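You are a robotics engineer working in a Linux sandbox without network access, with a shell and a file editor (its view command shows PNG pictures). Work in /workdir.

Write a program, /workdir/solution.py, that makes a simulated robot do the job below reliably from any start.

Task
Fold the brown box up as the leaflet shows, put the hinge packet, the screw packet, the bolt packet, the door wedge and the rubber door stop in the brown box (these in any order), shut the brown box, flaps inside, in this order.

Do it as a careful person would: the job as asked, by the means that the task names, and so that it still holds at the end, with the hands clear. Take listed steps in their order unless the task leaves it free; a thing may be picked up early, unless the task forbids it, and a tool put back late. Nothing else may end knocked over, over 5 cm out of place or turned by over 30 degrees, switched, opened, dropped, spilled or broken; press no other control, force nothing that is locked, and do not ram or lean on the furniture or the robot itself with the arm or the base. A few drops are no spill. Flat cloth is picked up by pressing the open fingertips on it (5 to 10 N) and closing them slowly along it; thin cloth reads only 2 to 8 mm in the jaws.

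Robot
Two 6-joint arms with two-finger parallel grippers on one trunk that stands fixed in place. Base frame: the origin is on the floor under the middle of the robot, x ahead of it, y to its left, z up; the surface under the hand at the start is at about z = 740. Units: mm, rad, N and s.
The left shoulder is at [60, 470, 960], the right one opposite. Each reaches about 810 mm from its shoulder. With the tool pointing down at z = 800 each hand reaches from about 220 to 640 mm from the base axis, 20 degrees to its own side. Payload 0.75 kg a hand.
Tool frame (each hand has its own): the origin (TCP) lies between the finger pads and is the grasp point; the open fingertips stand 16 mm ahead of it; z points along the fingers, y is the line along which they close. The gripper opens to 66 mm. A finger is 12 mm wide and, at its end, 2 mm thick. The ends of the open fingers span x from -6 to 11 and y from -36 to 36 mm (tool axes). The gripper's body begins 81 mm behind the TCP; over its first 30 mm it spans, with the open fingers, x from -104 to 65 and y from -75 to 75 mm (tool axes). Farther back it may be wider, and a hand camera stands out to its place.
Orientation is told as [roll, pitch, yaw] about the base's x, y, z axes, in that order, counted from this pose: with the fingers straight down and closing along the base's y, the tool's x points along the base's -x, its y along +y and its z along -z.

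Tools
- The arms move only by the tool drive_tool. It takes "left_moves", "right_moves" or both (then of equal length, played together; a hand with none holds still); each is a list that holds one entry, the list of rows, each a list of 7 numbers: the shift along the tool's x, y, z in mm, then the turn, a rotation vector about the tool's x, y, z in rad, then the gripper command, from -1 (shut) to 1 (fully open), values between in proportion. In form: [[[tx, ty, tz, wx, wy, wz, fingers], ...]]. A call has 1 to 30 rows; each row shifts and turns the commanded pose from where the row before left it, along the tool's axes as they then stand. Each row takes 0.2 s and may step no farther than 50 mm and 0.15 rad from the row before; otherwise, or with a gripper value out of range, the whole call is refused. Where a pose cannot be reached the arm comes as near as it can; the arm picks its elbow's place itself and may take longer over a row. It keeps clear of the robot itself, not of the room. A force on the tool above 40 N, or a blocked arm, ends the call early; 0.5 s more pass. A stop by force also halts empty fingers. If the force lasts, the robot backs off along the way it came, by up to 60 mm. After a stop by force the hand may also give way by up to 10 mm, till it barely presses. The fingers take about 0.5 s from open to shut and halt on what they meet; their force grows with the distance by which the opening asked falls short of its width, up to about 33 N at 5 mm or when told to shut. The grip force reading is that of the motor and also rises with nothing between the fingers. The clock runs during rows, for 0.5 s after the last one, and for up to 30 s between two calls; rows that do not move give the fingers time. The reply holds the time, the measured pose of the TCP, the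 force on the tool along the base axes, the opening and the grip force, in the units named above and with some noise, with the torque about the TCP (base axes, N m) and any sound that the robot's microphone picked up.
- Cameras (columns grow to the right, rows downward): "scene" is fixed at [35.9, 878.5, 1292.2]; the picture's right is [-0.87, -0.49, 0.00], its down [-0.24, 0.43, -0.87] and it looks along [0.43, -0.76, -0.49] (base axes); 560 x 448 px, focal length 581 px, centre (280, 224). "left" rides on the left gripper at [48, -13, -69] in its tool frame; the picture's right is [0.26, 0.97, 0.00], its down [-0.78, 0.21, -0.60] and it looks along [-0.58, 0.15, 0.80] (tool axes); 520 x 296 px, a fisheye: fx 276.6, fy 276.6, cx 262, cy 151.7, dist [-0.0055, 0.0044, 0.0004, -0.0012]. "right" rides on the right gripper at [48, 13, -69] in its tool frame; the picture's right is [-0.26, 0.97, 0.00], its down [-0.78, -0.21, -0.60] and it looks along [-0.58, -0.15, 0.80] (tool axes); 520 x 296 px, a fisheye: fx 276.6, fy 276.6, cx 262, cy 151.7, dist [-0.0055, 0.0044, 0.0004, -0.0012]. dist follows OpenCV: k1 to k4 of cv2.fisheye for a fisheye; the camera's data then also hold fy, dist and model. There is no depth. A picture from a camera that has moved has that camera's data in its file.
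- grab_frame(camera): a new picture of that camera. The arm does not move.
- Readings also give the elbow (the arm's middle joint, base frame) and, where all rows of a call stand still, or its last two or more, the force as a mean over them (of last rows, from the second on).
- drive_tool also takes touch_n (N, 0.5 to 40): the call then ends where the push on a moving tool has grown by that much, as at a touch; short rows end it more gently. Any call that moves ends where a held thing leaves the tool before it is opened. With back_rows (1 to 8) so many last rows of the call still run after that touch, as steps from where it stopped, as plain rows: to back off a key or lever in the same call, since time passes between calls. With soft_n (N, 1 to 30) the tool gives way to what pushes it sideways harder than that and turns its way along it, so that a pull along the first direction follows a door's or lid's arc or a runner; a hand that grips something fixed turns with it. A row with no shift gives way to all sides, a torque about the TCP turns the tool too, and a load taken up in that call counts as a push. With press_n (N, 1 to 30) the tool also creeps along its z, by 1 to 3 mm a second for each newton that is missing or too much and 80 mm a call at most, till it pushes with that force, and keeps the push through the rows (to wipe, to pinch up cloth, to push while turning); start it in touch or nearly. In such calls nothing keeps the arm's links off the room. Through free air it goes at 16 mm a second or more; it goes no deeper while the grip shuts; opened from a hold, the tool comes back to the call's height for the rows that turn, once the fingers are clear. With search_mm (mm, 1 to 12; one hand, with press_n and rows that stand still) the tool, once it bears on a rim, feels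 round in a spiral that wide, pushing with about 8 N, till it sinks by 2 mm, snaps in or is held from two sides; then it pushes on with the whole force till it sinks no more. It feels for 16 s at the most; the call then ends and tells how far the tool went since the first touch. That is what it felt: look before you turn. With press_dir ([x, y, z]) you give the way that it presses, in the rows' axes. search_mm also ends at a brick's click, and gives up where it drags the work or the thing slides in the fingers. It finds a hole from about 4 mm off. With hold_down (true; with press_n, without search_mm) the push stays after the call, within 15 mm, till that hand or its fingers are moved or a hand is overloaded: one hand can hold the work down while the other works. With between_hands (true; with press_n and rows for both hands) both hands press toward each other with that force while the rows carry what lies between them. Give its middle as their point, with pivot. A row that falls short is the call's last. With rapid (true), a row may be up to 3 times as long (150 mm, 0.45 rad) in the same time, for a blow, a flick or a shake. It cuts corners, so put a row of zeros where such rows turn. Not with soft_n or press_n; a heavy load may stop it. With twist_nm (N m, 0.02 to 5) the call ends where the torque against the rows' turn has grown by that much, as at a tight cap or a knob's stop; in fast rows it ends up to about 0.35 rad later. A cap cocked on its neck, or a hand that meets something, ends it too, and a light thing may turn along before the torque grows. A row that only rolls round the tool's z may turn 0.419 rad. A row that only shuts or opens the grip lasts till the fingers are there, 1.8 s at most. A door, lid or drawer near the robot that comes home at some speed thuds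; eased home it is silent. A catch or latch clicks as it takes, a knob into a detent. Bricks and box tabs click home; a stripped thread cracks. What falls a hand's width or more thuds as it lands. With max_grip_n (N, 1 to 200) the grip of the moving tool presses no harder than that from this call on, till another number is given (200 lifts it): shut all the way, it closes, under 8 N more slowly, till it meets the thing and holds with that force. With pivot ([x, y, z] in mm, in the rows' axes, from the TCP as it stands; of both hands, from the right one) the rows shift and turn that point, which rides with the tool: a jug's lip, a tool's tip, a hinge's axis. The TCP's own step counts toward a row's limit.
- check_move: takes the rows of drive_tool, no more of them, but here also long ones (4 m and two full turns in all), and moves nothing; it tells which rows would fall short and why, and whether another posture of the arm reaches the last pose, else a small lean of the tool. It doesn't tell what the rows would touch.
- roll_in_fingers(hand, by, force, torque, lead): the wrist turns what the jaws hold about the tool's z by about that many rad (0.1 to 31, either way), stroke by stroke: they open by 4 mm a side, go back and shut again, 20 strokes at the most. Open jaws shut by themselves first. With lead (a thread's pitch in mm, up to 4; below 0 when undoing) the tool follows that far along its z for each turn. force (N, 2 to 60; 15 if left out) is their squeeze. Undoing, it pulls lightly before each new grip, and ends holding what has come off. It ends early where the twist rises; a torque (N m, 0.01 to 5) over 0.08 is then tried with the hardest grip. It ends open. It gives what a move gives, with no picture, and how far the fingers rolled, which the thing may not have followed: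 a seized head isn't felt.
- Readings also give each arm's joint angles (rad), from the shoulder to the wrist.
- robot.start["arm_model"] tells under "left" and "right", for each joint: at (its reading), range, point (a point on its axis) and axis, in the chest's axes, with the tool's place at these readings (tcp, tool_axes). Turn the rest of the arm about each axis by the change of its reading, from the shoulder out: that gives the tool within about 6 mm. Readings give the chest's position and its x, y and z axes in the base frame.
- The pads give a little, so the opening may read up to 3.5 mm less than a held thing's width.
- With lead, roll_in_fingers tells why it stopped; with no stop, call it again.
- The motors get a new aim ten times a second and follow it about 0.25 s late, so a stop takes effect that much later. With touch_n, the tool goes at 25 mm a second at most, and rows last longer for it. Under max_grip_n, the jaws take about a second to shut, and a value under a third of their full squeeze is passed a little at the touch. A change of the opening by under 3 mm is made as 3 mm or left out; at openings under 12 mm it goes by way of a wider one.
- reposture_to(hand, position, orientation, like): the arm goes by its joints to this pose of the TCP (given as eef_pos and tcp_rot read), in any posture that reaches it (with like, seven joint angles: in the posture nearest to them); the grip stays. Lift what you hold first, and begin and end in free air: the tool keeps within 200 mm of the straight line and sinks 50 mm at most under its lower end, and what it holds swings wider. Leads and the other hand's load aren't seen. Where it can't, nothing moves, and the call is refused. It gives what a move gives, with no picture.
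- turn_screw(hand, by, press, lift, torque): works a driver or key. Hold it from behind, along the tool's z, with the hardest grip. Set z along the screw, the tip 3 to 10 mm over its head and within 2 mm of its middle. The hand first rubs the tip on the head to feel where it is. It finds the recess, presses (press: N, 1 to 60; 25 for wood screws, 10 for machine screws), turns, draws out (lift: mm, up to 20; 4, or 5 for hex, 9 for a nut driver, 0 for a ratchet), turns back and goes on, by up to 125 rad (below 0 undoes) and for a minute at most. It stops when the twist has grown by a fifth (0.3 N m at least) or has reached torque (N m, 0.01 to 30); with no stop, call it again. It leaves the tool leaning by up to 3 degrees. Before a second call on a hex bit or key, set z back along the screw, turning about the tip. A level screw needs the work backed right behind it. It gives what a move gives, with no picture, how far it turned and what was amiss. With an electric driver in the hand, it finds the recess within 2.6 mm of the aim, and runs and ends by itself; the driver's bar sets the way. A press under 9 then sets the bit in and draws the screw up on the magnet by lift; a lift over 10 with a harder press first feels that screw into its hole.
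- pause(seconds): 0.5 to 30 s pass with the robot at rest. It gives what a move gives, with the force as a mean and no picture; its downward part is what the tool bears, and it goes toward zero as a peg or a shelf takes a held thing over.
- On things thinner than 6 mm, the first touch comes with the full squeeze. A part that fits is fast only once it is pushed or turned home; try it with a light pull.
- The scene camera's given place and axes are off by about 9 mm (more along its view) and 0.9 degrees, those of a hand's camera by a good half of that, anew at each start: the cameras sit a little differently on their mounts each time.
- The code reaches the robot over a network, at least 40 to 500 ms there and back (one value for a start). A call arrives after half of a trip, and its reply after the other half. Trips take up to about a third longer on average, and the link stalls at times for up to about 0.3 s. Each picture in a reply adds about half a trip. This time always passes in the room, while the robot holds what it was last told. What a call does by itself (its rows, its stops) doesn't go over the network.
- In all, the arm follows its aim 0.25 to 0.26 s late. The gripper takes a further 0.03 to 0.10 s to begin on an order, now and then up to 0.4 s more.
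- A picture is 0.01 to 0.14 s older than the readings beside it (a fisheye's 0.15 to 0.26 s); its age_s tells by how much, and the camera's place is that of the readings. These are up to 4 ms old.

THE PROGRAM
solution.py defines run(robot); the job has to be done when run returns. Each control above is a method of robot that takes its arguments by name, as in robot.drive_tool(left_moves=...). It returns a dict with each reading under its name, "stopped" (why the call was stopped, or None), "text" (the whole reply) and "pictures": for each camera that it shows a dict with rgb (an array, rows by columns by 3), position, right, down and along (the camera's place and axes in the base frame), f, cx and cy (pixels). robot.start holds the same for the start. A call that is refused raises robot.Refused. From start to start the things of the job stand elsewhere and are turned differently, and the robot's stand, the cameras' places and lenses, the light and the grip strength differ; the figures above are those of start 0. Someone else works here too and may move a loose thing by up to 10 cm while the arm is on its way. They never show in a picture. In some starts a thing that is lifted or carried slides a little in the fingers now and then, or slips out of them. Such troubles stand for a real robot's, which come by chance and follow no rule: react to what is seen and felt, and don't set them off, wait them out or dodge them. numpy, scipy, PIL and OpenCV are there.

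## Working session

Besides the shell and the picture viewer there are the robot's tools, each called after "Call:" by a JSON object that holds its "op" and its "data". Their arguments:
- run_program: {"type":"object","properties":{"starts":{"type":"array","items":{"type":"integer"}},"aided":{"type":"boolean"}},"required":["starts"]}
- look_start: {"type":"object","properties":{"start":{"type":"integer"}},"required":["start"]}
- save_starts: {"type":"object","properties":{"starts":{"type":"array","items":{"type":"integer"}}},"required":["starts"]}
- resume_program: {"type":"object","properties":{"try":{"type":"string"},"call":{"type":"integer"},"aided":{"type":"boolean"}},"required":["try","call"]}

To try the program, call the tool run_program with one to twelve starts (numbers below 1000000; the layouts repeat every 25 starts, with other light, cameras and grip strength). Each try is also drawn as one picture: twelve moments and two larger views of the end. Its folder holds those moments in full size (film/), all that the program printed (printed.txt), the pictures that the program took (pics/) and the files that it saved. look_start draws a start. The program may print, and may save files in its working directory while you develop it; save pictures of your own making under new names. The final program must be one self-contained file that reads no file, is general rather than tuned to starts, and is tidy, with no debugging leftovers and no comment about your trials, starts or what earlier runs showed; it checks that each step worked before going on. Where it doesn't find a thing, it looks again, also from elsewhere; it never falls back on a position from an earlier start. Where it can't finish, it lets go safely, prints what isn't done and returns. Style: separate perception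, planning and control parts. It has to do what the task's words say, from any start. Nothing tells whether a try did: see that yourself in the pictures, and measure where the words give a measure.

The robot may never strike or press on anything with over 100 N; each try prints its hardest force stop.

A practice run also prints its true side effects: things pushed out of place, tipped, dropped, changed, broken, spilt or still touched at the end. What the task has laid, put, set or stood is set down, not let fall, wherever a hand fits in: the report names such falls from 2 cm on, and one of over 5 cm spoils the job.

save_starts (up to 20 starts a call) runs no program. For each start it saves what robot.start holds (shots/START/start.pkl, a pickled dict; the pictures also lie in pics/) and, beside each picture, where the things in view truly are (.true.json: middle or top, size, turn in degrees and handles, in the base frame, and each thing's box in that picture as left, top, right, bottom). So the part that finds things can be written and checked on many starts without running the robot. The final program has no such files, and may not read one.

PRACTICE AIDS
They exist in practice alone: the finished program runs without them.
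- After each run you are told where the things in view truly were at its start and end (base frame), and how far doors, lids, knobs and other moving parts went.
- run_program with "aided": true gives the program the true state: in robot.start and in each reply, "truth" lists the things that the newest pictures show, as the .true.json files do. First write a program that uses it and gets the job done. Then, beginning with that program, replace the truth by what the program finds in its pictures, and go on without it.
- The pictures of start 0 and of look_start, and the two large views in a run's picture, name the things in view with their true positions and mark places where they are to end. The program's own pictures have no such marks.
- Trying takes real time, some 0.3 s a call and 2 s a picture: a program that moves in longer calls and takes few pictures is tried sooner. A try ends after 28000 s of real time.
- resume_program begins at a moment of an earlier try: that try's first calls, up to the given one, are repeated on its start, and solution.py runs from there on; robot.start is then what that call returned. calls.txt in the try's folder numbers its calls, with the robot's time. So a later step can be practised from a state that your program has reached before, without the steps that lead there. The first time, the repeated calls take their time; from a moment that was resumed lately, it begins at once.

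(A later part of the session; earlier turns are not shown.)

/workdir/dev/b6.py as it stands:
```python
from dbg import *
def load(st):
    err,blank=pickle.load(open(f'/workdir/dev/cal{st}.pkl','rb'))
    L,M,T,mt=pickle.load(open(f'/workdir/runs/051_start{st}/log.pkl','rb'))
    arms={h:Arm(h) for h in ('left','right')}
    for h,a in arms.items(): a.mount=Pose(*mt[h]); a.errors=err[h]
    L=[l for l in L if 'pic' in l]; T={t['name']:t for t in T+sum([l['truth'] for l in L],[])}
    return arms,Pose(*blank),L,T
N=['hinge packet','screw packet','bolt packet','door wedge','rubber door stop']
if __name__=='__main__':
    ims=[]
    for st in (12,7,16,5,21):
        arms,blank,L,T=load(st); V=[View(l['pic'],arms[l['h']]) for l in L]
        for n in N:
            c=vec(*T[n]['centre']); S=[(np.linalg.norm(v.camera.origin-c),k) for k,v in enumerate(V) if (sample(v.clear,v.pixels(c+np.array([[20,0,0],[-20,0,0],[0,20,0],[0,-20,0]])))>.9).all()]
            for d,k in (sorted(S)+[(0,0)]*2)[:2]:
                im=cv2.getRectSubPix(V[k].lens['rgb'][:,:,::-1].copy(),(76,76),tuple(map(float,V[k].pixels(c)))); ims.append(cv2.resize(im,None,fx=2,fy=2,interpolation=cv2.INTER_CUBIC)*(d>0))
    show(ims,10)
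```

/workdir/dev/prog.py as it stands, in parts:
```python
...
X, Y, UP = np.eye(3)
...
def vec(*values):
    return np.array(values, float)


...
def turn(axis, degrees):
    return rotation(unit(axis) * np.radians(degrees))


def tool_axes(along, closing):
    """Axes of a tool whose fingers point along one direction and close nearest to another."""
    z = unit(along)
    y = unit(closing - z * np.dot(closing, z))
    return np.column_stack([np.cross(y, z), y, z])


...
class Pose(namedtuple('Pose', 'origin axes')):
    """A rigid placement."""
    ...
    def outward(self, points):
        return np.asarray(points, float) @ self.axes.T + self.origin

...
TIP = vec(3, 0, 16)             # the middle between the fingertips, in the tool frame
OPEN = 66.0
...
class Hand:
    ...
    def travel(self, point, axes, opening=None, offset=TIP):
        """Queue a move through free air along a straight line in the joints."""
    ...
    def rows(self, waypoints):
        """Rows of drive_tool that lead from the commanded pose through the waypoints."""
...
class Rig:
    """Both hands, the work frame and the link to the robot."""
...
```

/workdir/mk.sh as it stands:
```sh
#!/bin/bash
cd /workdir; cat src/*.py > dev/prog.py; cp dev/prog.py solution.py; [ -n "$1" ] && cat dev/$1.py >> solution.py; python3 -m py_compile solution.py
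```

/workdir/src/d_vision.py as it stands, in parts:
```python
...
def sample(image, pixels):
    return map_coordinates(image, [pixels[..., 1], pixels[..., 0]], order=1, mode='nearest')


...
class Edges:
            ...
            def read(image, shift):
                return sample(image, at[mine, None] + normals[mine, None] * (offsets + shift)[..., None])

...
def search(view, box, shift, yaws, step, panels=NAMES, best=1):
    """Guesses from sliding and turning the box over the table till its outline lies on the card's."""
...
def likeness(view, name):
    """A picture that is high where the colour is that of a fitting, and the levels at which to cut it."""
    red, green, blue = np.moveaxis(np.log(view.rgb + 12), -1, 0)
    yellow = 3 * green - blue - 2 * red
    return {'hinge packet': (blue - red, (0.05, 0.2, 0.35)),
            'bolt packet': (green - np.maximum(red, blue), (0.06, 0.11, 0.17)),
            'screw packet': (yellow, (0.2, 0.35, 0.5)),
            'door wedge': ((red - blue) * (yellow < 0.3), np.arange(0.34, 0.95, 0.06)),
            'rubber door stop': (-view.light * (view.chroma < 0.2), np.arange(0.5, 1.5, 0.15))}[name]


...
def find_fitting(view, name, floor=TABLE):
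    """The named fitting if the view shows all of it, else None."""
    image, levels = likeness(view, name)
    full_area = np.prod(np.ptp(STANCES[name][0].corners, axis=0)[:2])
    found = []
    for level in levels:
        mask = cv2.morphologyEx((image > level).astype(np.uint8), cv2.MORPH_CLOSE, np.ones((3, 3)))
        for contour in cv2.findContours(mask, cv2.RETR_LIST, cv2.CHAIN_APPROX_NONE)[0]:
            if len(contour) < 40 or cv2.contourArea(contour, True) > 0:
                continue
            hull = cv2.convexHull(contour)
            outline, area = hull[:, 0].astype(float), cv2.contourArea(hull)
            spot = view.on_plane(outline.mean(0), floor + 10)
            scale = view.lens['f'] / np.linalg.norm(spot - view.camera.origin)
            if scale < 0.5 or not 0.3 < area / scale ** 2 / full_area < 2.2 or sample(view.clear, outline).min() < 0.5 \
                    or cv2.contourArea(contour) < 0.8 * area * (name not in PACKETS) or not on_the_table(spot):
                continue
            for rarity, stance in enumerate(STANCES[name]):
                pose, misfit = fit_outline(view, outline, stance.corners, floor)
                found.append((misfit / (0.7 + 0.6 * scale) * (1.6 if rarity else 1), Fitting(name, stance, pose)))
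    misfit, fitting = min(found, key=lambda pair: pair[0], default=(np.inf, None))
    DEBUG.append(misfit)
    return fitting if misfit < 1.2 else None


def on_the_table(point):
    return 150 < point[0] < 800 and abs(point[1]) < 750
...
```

View /workdir/v/a.png

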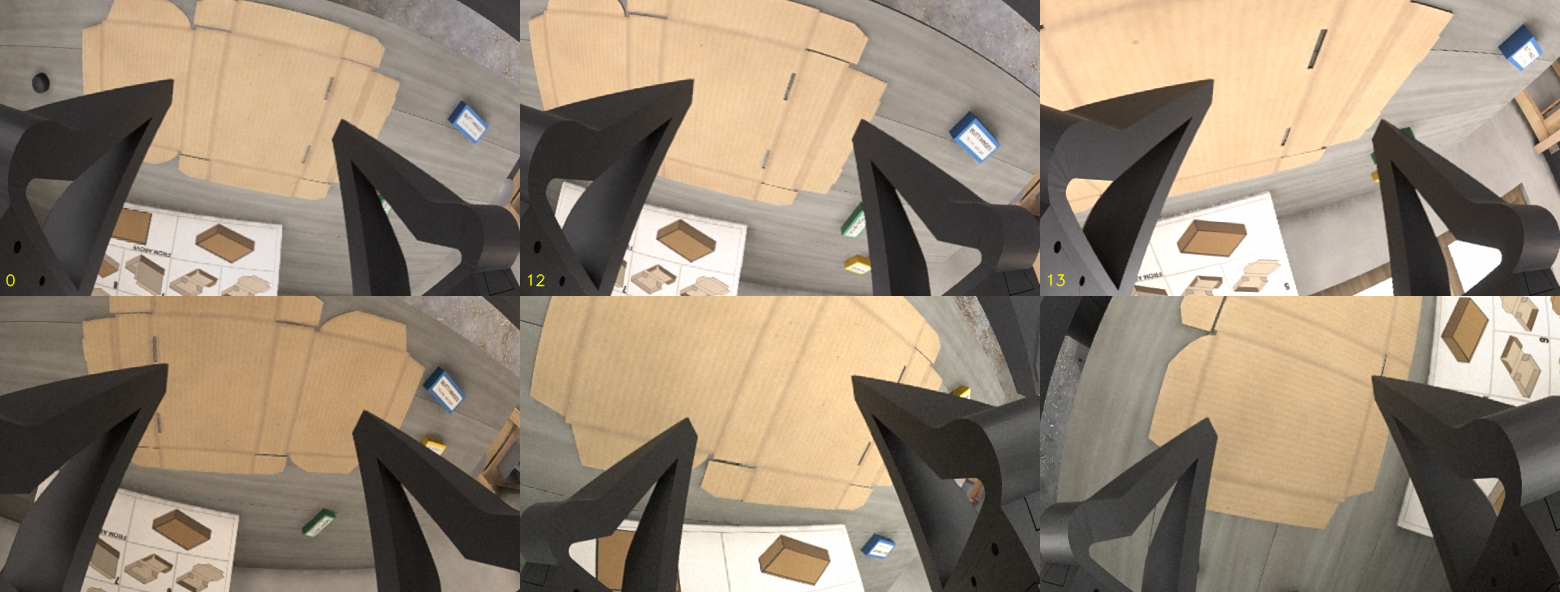

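```bash
cd /workdir; python3 - <<'E'
p='/workdir/src/d_vision.py'; s=open(p).read()
s=s.replace("yellow = 3 * green - blue - 2 * red","yellow = np.minimum(red, green) - blue - 2 * np.maximum(red - green, 0)")
s=s.replace("""            for rarity, stance in enumerate""","""            if name == 'door wedge' and is_printed(view, outline):
                continue
            for rarity, stance in enumerate""")
s=s.replace('''def on_the_table(point):''','''def is_printed(view, outline):
    """Whether a brown shape has white paper around it, like the drawings on the leaflet."""
    middle = outline.mean(0)
    around = sample(view.rgb[..., 2], middle + 1.3 * (outline - middle))
    return np.median(around) > 0.95 * np.percentile(sample(view.rgb[..., 0], middle + 0.5 * (outline - middle)), 80)


def on_the_table(point):''')
open(p,'w').write(s)
E
./mk.sh; cd dev; python3 b8.py | sed 's/np.float64//g; s/array//g; s/  */ /g' | grep "screw\|door\|BAD\|MISS"; python3 - <<'E'
import json,glob
N=['brown box','hinge packet','screw packet','bolt packet','door wedge','rubber door stop']
for st in range(25):
    T={}
    for f in glob.glob(f'/workdir/shots/{st}/pics/*.true.json'):
        j=json.load(open(f)); T.update({t['name']:t for t in (j if isinstance(j,list) else j['things'])})
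    print(st,*['%d,%d,%d'%(*T[n]['centre'][:2],T[n]['yaw']) if n in T else '-' for n in N],sep=' | ')
E
grep -l check_move *.py | head
```

```text
{'hinge packet': {(84.0, 44.0, 19.0)}, 'screw packet': {(56.0, 40.0, 20.0)}, 'bolt packet': {(80.0, 32.0, 19.0)}, 'door wedge': {(84.0, 30.0, 20.0)}, 'rubber door stop': {(38.0, 38.0, 20.0)}}
12 screw 4 [-1.21 2.88 0.25 0.39] [1.74 0.77 1.27] 0.7 0.0 
12 door w 4 [6.32 3.18 1.25 0.35] [0.83 2.43 0.41] 0.51 0.0 BAD (28, (0.84), ([697., 148.])) (32, (1.06), ([702., 137.])) 
7 screw 3 [-5.5 -6.13 2.5 0.9 ] [0.09 4.23 2.01] 0.98 0.0 
7 door w 5 [-5.61 -3.1 -1. 0.39] [0.73 1.25 1.12] 0.51 0.0 
16 screw 0 
16 door w 3 [ 8.78 -4.49 1. 0.43] [1.2 2.18 3.3 ] 0.49 0.0 
5 screw 7 [-3.11 6.25 0. 0.6 ] [0.91 2.39 1.36] 0.67 0.0 
5 door w 2 [ 1.31 1.1 -0.25 0.37] [1.73 1.85 0.25] 0.38 0.0 
21 screw 1 [ 2.77 -0.97 -10. 1.17] [0. 0. 0.] 1.17 0.0 
21 door w 4 [11.62 0.45 0. 0.36] [0.76 0.7 0.22] 0.37 0.0 
0 | 407,149,-158 | 522,496,-24 | 566,350,66 | 383,396,146 | 301,-199,104 | 459,-302,-62
1 | 392,84,177 | 570,295,-146 | 291,302,88 | 578,415,-106 | 432,-498,-154 | 324,-282,58
2 | 426,-146,33 | 515,300,-39 | 663,267,45 | 329,359,79 | 449,-466,81 | 376,-403,-92
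3 | 444,56,-169 | 354,363,-36 | 721,342,64 | 482,441,-136 | 379,-326,-25 | 381,-403,-149
4 | 459,131,-177 | 354,348,21 | 558,423,46 | 632,296,2 | 474,-320,117 | 345,-352,109
5 | 449,-17,7 | 346,353,73 | 462,401,-91 | 706,257,-14 | 566,-321,132 | 365,-448,-143
6 | 388,30,-171 | 333,364,-179 | 515,355,-168 | 590,448,-107 | 495,-326,-97 | 568,-359,53
7 | 365,61,172 | 319,301,156 | 467,426,-70 | 558,371,24 | 357,-349,-62 | 243,-314,87
8 | 390,88,-160 | 436,354,-124 | 653,197,-65 | 308,430,-119 | 496,-337,88 | 384,-344,-95
9 | 426,80,-172 | 318,479,157 | 510,386,-40 | 412,380,-124 | 380,-433,75 | 478,-282,-101
10 | 379,87,-164 | 434,329,-39 | 262,322,-34 | 379,424,177 | 295,-266,-51 | 476,-268,-143
11 | 416,29,177 | 350,308,-99 | 412,439,-19 | 586,411,-96 | 318,-360,-38 | 291,-479,-7
12 | 431,67,-178 | 657,339,-101 | 329,320,136 | 414,432,146 | 525,-393,-71 | 370,-334,-156
13 | 402,59,-169 | 383,365,11 | 486,335,81 | 290,331,65 | 427,-327,44 | 310,-445,70
14 | 414,92,-179 | 325,462,-12 | 393,356,-134 | 706,362,44 | 381,-352,133 | 513,-283,163
15 | 434,207,172 | 318,542,171 | 437,435,-176 | 499,586,-100 | 471,-332,-67 | 619,96,-26
16 | 429,27,180 | 352,379,75 | 729,370,-111 | 575,288,180 | 576,-402,-148 | 443,-401,143
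17 | 358,66,-170 | 226,352,25 | 567,426,42 | 467,357,-53 | 282,-412,168 | 642,-150,124
18 | 461,43,159 | 404,324,-69 | 696,212,88 | 558,347,-21 | 339,-347,100 | 532,-321,-68
19 | 385,82,-168 | 268,301,93 | 595,294,59 | 374,334,-164 | 475,-436,-73 | 300,-362,-127
20 | 422,148,157 | 306,359,-92 | 600,358,165 | 378,463,123 | 436,-330,81 | 366,-306,160
21 | 386,104,166 | 233,410,26 | 353,493,166 | 489,394,20 | 379,-322,88 | 483,-353,-86
22 | 449,83,162 | 642,442,6 | 577,525,87 | 471,381,-102 | 569,-390,-172 | 409,-312,-90
23 | 359,92,156 | 475,305,-6 | 377,395,-122 | 619,378,110 | 555,-348,-163 | 336,-420,-110
24 | 458,38,165 | 429,379,146 | 535,305,-151 | 244,422,70 | 395,-388,-118 | 582,-386,-121
e12.py
e5.py
```

```bash
cd /workdir; python3 - <<'E'
p='/workdir/src/d_vision.py'; s=open(p).read()
s=s.replace("middle + 1.3 * (outline - middle))\n    return np.median(around) >","middle + 2 * (outline - middle))\n    return np.percentile(around, 65) >")
open(p,'w').write(s)
E
./mk.sh; cd dev; python3 b8.py | sed 's/np.float64//g; s/array//g; s/  */ /g' | grep "door\|BAD\|MISS"; cat e12.py; grep -l "short" ../runs/0[12]*/printed.txt | head -3; grep -h -i "short" ../runs/0[12]*/printed.txt | cut -c1-400 | head -4
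```

```text
{'hinge packet': {(84.0, 44.0, 19.0)}, 'screw packet': {(56.0, 40.0, 20.0)}, 'bolt packet': {(80.0, 32.0, 19.0)}, 'door wedge': {(84.0, 30.0, 20.0)}, 'rubber door stop': {(38.0, 38.0, 20.0)}}
12 door w 4 [6.32 3.18 1.25 0.35] [0.83 2.43 0.41] 0.51 0.0 
7 door w 5 [-5.61 -3.1 -1. 0.39] [0.73 1.25 1.12] 0.51 0.0 
16 door w 3 [ 8.78 -4.49 1. 0.49] [1.18 1.41 4.42] 0.49 0.0 
5 door w 2 [ 1.31 1.1 -0.25 0.37] [1.73 1.85 0.25] 0.38 0.0 
21 door w 4 [11.62 0.45 0. 0.36] [0.76 0.7 0.22] 0.37 0.0 
def run(robot):
    d=Dev(robot,(0,0),0); a=d.L
    def rows_to(cmd,p,R):
        pc,Rc=cmd; return [*map(float,Rc.T@(p-pc)),*map(float,Rot.from_matrix(Rc.T@R).as_rotvec()),1.]
    for nm,R in (('y=+x',frame([0,0,-1],[1,0,0])),('y=-x',frame([0,0,-1],[-1,0,0])),('y=+y',frame([0,0,-1],[0,1,0]))):
        for y in (0,110,220,330):
            p0=np.array([330,y,900.]); P=[np.array([x,y,742.]) for x in range(330,190,-5)]
            rows=[rows_to(a.cmd,p0,R)]; c=(p0,R)
            for p in P: rows.append(rows_to(c,p,R)); c=(p,R)
            r=robot.check_move(left_moves=[rows]); v=str(r.get('left hand would fall short'))
            print(nm,y,v[:230])
    a.to([330,110,120],frame([0,0,-1],[1,0,0])).run()
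    print(a.cmd[0],d.o['left_eef_pos'],R2rpy(a.cmd[1])*1000,d.o['left_tcp_rot'])
    r=robot.reposture_to(hand='left',position=[350,150,880],orientation=[0,0,1.2]); print(r['text'])
    r=robot.drive_tool(left_moves=[[[0,0,0,0,0,0,1]]*3]); print(r['t'],r['left_eef_pos'],r['left_tcp_rot'])
    r=robot.reposture_to(hand='left',position=[300,110,860],orientation=[0,0,1.57]); print(r['t'],r['left_eef_pos'],r['left_tcp_rot'])
    r=robot.reposture_to(hand='left',position=[300,110,860],orientation=[0,0,1.57]); print(r['t'],r['left_eef_pos'],r['left_tcp_rot'])
    r=robot.drive_tool(left_moves=[[[0,-40,0,0,0,0,1]]*1+[[0,0,30,0,0,0,1]]*3]); print(r['t'],r['left_eef_pos'],r['left_tcp_rot'])
    r=robot.drive_tool(left_moves=[[[0,20,0,0,0,0,1]]*7+[[0,0,-30,0,0,0,1]]*3]); print(r['text'])
    print('\n'*2000)
../runs/017_start12/printed.txt
../runs/018_start12/printed.txt
../runs/020_start12/printed.txt
l t 14.3 [ 92.8 -40.    2. ] at [ 92.2 -43.8   1.2] F [ 1.6 -4.9  9.8] w 66.0 0.1 ('left hand out of reach, approached as far as the arm can', "row 11 (row 11: the arm would meet the robot's body; short by 6.0 mm and 0.017 rad)")
y=+x 0 row 1, 2, 3, 4, 5, 6, 7, 8, 9, 10, 11, 12, 13, 14, 15, 16, 17, 18, 19, 20, 21, 22, 23, 24, 25, 26, 27, 28, 29 (row 1: the arm would meet the other arm; short by 63.0 mm and 0.436 rad; no clear posture reaches the last pose from he
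y=+x 110 row 19, 20, 21, 22, 23, 24, 25, 26, 27, 28, 29 (row 19: the arm would meet the robot's body; short by 5.0 mm and 0.0 rad; no clear posture reaches the last pose from here)
y=+x 220 row 19, 20, 21, 22, 23, 24, 25, 26, 27, 28, 29 (row 19: the arm would meet the robot's body; short by 5.0 mm and 0.0 rad; no clear posture reaches the last pose from here)Traceback (most recent call last):
  File "/workdir/dev/b8.py", line 16, in <module>
    show([cv2.resize(cv2.getRectSubPix(v.lens['rgb'][:,:,::-1].copy(),(76,76),tuple(map(float,v.pixels(c)))),None,fx=2,fy=2) for v,c in ims][:40],10)
    ~~~~^^^^^^^^^^^^^^^^^^^^^^^^^^^^^^^^^^^^^^^^^^^^^^^^^^^^^^^^^^^^^^^^^^^^^^^^^^^^^^^^^^^^^^^^^^^^^^^^^^^^^^^^^^^^^^^^^^^^^^^^^^^^^^^^^^^^^^^^^^^^^
  File "/workdir/dev/dbg.py", line 13, in show
    def show(ims,cols=3): cv2.imwrite('/workdir/v/a.png',mont(ims,cols))
                                                         ~~~~^^^^^^^^^^
  File "/workdir/mont.py", line 3, in mont
    h=max(i.shape[0] for i in ims); w=max(i.shape[1] for i in ims)
ValueError: max() iterable argument is empty
```

```bash
cd /workdir; cat > dev/h2.py <<'E'
def run(robot):
    rig=Rig(robot)
    for h in rig.hands: h.travel(vec(340,400*h.arm.side,990),tool_axes(-UP,Y),OPEN)
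    rig.run(); h=rig.left
    O={'cx':tool_axes(-UP,X),'cy':tool_axes(-UP,Y),'cy2':tool_axes(-UP,-Y),'in38':turn(Y,-38)@tool_axes(-UP,X),'in38y':turn(Y,-38)@tool_axes(-UP,Y),'away20':turn(Y,20)@tool_axes(-UP,X),'side45':turn(X,-45)@tool_axes(-UP,-X)}
    for nm,R in O.items():
      for z in (745,880):
        out=[]
        for y in (0,150,300,400,470,560):
            P=[Pose(vec(x,y,z)-R@TIP,R) for x in np.arange(28)*-8+(420 if 'in' in nm else 340)]
            r=robot.check_move(left_moves=[h.rows([(p,66) for p in P])]); v=str(r.get('left hand would fall short')); m=re.search(r'\(row (\d+): ([^;]*)',v)
            if not m: out.append('free'); continue
            p=P[max(0,int(m.group(1))-2)]; cs=p.outward([[x,y,-81] for x in(-104,65) for y in(-75,75)])
            out.append('%d c%d w%d %s'%(p.outward(TIP)[0],cs[:,0].min(),p.outward([0,0,-200])[0],'' if 'body' in m.group(2) else m.group(2)[-22:]))
        print(nm,z,*out,sep=' | ')
    print('\n'*2000)
E
./mk.sh h2
```

```text
(no output)
```

Call:
{"op": "run_program", "data": {"starts": [12]}}

```text
start 12: the program ran to its end; ended at 19 s after 85 calls; force stops 0; side effects: none; picture: runs/052_start12/film.png
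truly, at the start (base frame, mm): brown box middle [431.0, 67.0, 741.0], turned -178.0 degrees; hinge packet middle [657.0, 339.0, 749.0], turned -101.0 degrees; brown box inside top [431.0, 65.0, 743.0], turned -178.0 degrees; screw packet middle [329.0, 320.0, 750.0], turned 136.0 degrees; bolt packet middle [414.0, 432.0, 749.0], turned 146.0 degrees; door wedge middle [525.0, -393.0, 750.0], turned -71.0 degrees; rubber door stop middle [370.0, -334.0, 750.0], turned -156.0 degrees; brown box right back ear middle [305.0, -43.0, 741.0], turned to 0.0 degrees (shut 90.0, open 0.0); brown box right lid wing middle [319.0, -147.0, 741.0], turned to 0.0 degrees (shut 90.0, open 0.0); brown box back wall middle [436.0, -38.0, 741.0], turned to -0.0 degrees (shut 90.0, open 0.0); brown box wall top middle [426.0, 200.0, 741.0], turned to -0.0 degrees (shut 90.0, open 0.0); brown box front wall middle [427.0, 173.0, 741.0], turned to -0.0 degrees (shut 90.0, open 0.0); brown box inner wall middle [425.0, 227.0, 741.0], turned to -0.0 degrees (shut 90.0, open 0.0); brown box lid middle [439.0, -139.0, 741.0], turned to 0.0 degrees (shut 90.0, open 0.0); brown box right front ear middle [297.0, 169.0, 741.0], turned to -0.0 degrees (shut 90.0, open 0.0); brown box right side middle [301.0, 62.0, 741.0], turned to 0.0 degrees (shut 90.0, open 0.0)
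truly, at the end (base frame, mm): brown box middle [431.0, 67.0, 741.0], turned -178.0 degrees; hinge packet middle [657.0, 339.0, 749.0], turned -101.0 degrees; brown box inside top [431.0, 65.0, 743.0], turned -178.0 degrees; screw packet middle [329.0, 320.0, 750.0], turned 136.0 degrees; bolt packet middle [414.0, 432.0, 749.0], turned 146.0 degrees; door wedge middle [525.0, -393.0, 750.0], turned -71.0 degrees; rubber door stop middle [370.0, -334.0, 750.0], turned -156.0 degrees; brown box inner wall middle [425.0, 227.0, 741.0], turned to -0.0 degrees (shut 90.0, open 0.0); brown box lid flap middle [443.0, -235.0, 741.0], turned to 0.0 degrees (shut 90.0, open 0.0); brown box wall top middle [426.0, 200.0, 741.0], turned to -0.0 degrees (shut 90.0, open 0.0); brown box right front ear middle [297.0, 169.0, 741.0], turned to -0.0 degrees (shut 90.0, open 0.0); brown box front wall middle [427.0, 173.0, 741.0], turned to -0.0 degrees (shut 90.0, open 0.0); brown box right lid wing middle [319.0, -147.0, 741.0], turned to 0.0 degrees (shut 90.0, open 0.0); brown box lid middle [439.0, -139.0, 741.0], turned to 0.0 degrees (shut 90.0, open 0.0); brown box left front ear middle [558.0, 180.0, 741.0], turned to -0.0 degrees (shut 90.0, open 0.0); brown box right side middle [301.0, 62.0, 741.0], turned to 0.0 degrees (shut 90.0, open 0.0)
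truly, parts that move: brown box right back ear turns from 90 (shut) to 0 (open) degrees: 0 at the start, 0 to 0 on the way, 0 at the end; brown box right lid wing turns from 90 (shut) to 0 (open) degrees: 0 at the start, 0 to 0 on the way, 0 at the end; brown box back wall turns from 90 (shut) to 0 (open) degrees: -0 at the start, -0 to -0 on the way, -0 at the end; brown box wall top turns from 90 (shut) to 0 (open) degrees: -0 at the start, -0 to -0 on the way, -0 at the end; brown box front wall turns from 90 (shut) to 0 (open) degrees: -0 at the start, -0 to -0 on the way, -0 at the end; brown box inner wall turns from 90 (shut) to 0 (open) degrees: -0 at the start, -0 to -0 on the way, -0 at the end; brown box lid turns from 90 (shut) to 0 (open) degrees: 0 at the start, 0 to 0 on the way, 0 at the end; brown box right front ear turns from 90 (shut) to 0 (open) degrees: -0 at the start, -0 to -0 on the way, -0 at the end
at the shoulder)
in38y | 880 | free | free | free | 212 c103 w81  | 236 c127 w105  | free
away20 | 745 | 212 c174 w285  | 212 c174 w285  | 212 c174 w285  | 212 c174 w285  | 212 c174 w285  | 212 c174 w285 
away20 | 880 | free | free | free | 172 c134 w245  | 188 c150 w261  | 156 c118 w229 
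side45 | 745 | 252 c177 w252  | 252 c177 w252  | 252 c177 w252  | 252 c177 w252  | 252 c177 w252  | 236 c161 w236 
side45 | 880 | free | free | 180 c105 w180  | 212 c137 w212  | 212 c137 w212  | 164 c89 w164
```

```bash
cd /workdir; grep -v '^$' $(ls -d runs/* | tail -1)/printed.txt
```

```text
cx | 745 | 236 c161 w236  | 236 c161 w236  | 236 c161 w236  | 236 c161 w236  | 244 c169 w244  | 252 c177 w252 
cx | 880 | free | free | free | 188 c113 w188  | 196 c121 w196  | 172 c97 w172 
cy | 745 | 204 c142 w207  | 204 c142 w207  | 228 c166 w231  | 228 c166 w231  | 228 c166 w231  | 228 c166 w231 
cy | 880 | free | free | free | 172 c110 w175  | 172 c110 w175  | 172 c110 w175 
cy2 | 745 | 340 c233 w337 (1 is at the shoulder) | 340 c233 w337 (1 is at the shoulder) | 340 c233 w337 (1 is at the shoulder) | 340 c233 w337 (1 is at the shoulder) | 284 c177 w281  | 268 c161 w265 
cy2 | 880 | 340 c233 w337 (1 is at the shoulder) | 340 c233 w337 (1 is at the shoulder) | 340 c233 w337 (1 is at the shoulder) | 340 c233 w337 (1 is at the shoulder) | 340 c233 w337 (1 is at the shoulder) | 172 c65 w169 
in38 | 745 | 300 c181 w167  | 300 c181 w167  | 300 c181 w167  | 300 c181 w167  | 420 c301 w287 (1 is at the shoulder) | 420 c301 w287 pose from this posture
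in38 | 880 | free | free | free | 252 c133 w119  | 260 c141 w127  | 292 c173 w159 (1 is at the shoulder)
in38y | 745 | 284 c175 w153  | 284 c175 w153  | 284 c175 w153  | 420 c311 w289 pose from this posture | 420 c311 w289 pose from this posture | 340 c231 w209 (1 is at the shoulder)
in38y | 880 | free | free | free | 212 c103 w81  | 236 c127 w105  | free
away20 | 745 | 212 c174 w285  | 212 c174 w285  | 212 c174 w285  | 212 c174 w285  | 212 c174 w285  | 212 c174 w285 
away20 | 880 | free | free | free | 172 c134 w245  | 188 c150 w261  | 156 c118 w229 
side45 | 745 | 252 c177 w252  | 252 c177 w252  | 252 c177 w252  | 252 c177 w252  | 252 c177 w252  | 236 c161 w236 
side45 | 880 | free | free | 180 c105 w180  | 212 c137 w212  | 212 c137 w212  | 164 c89 w164 
```

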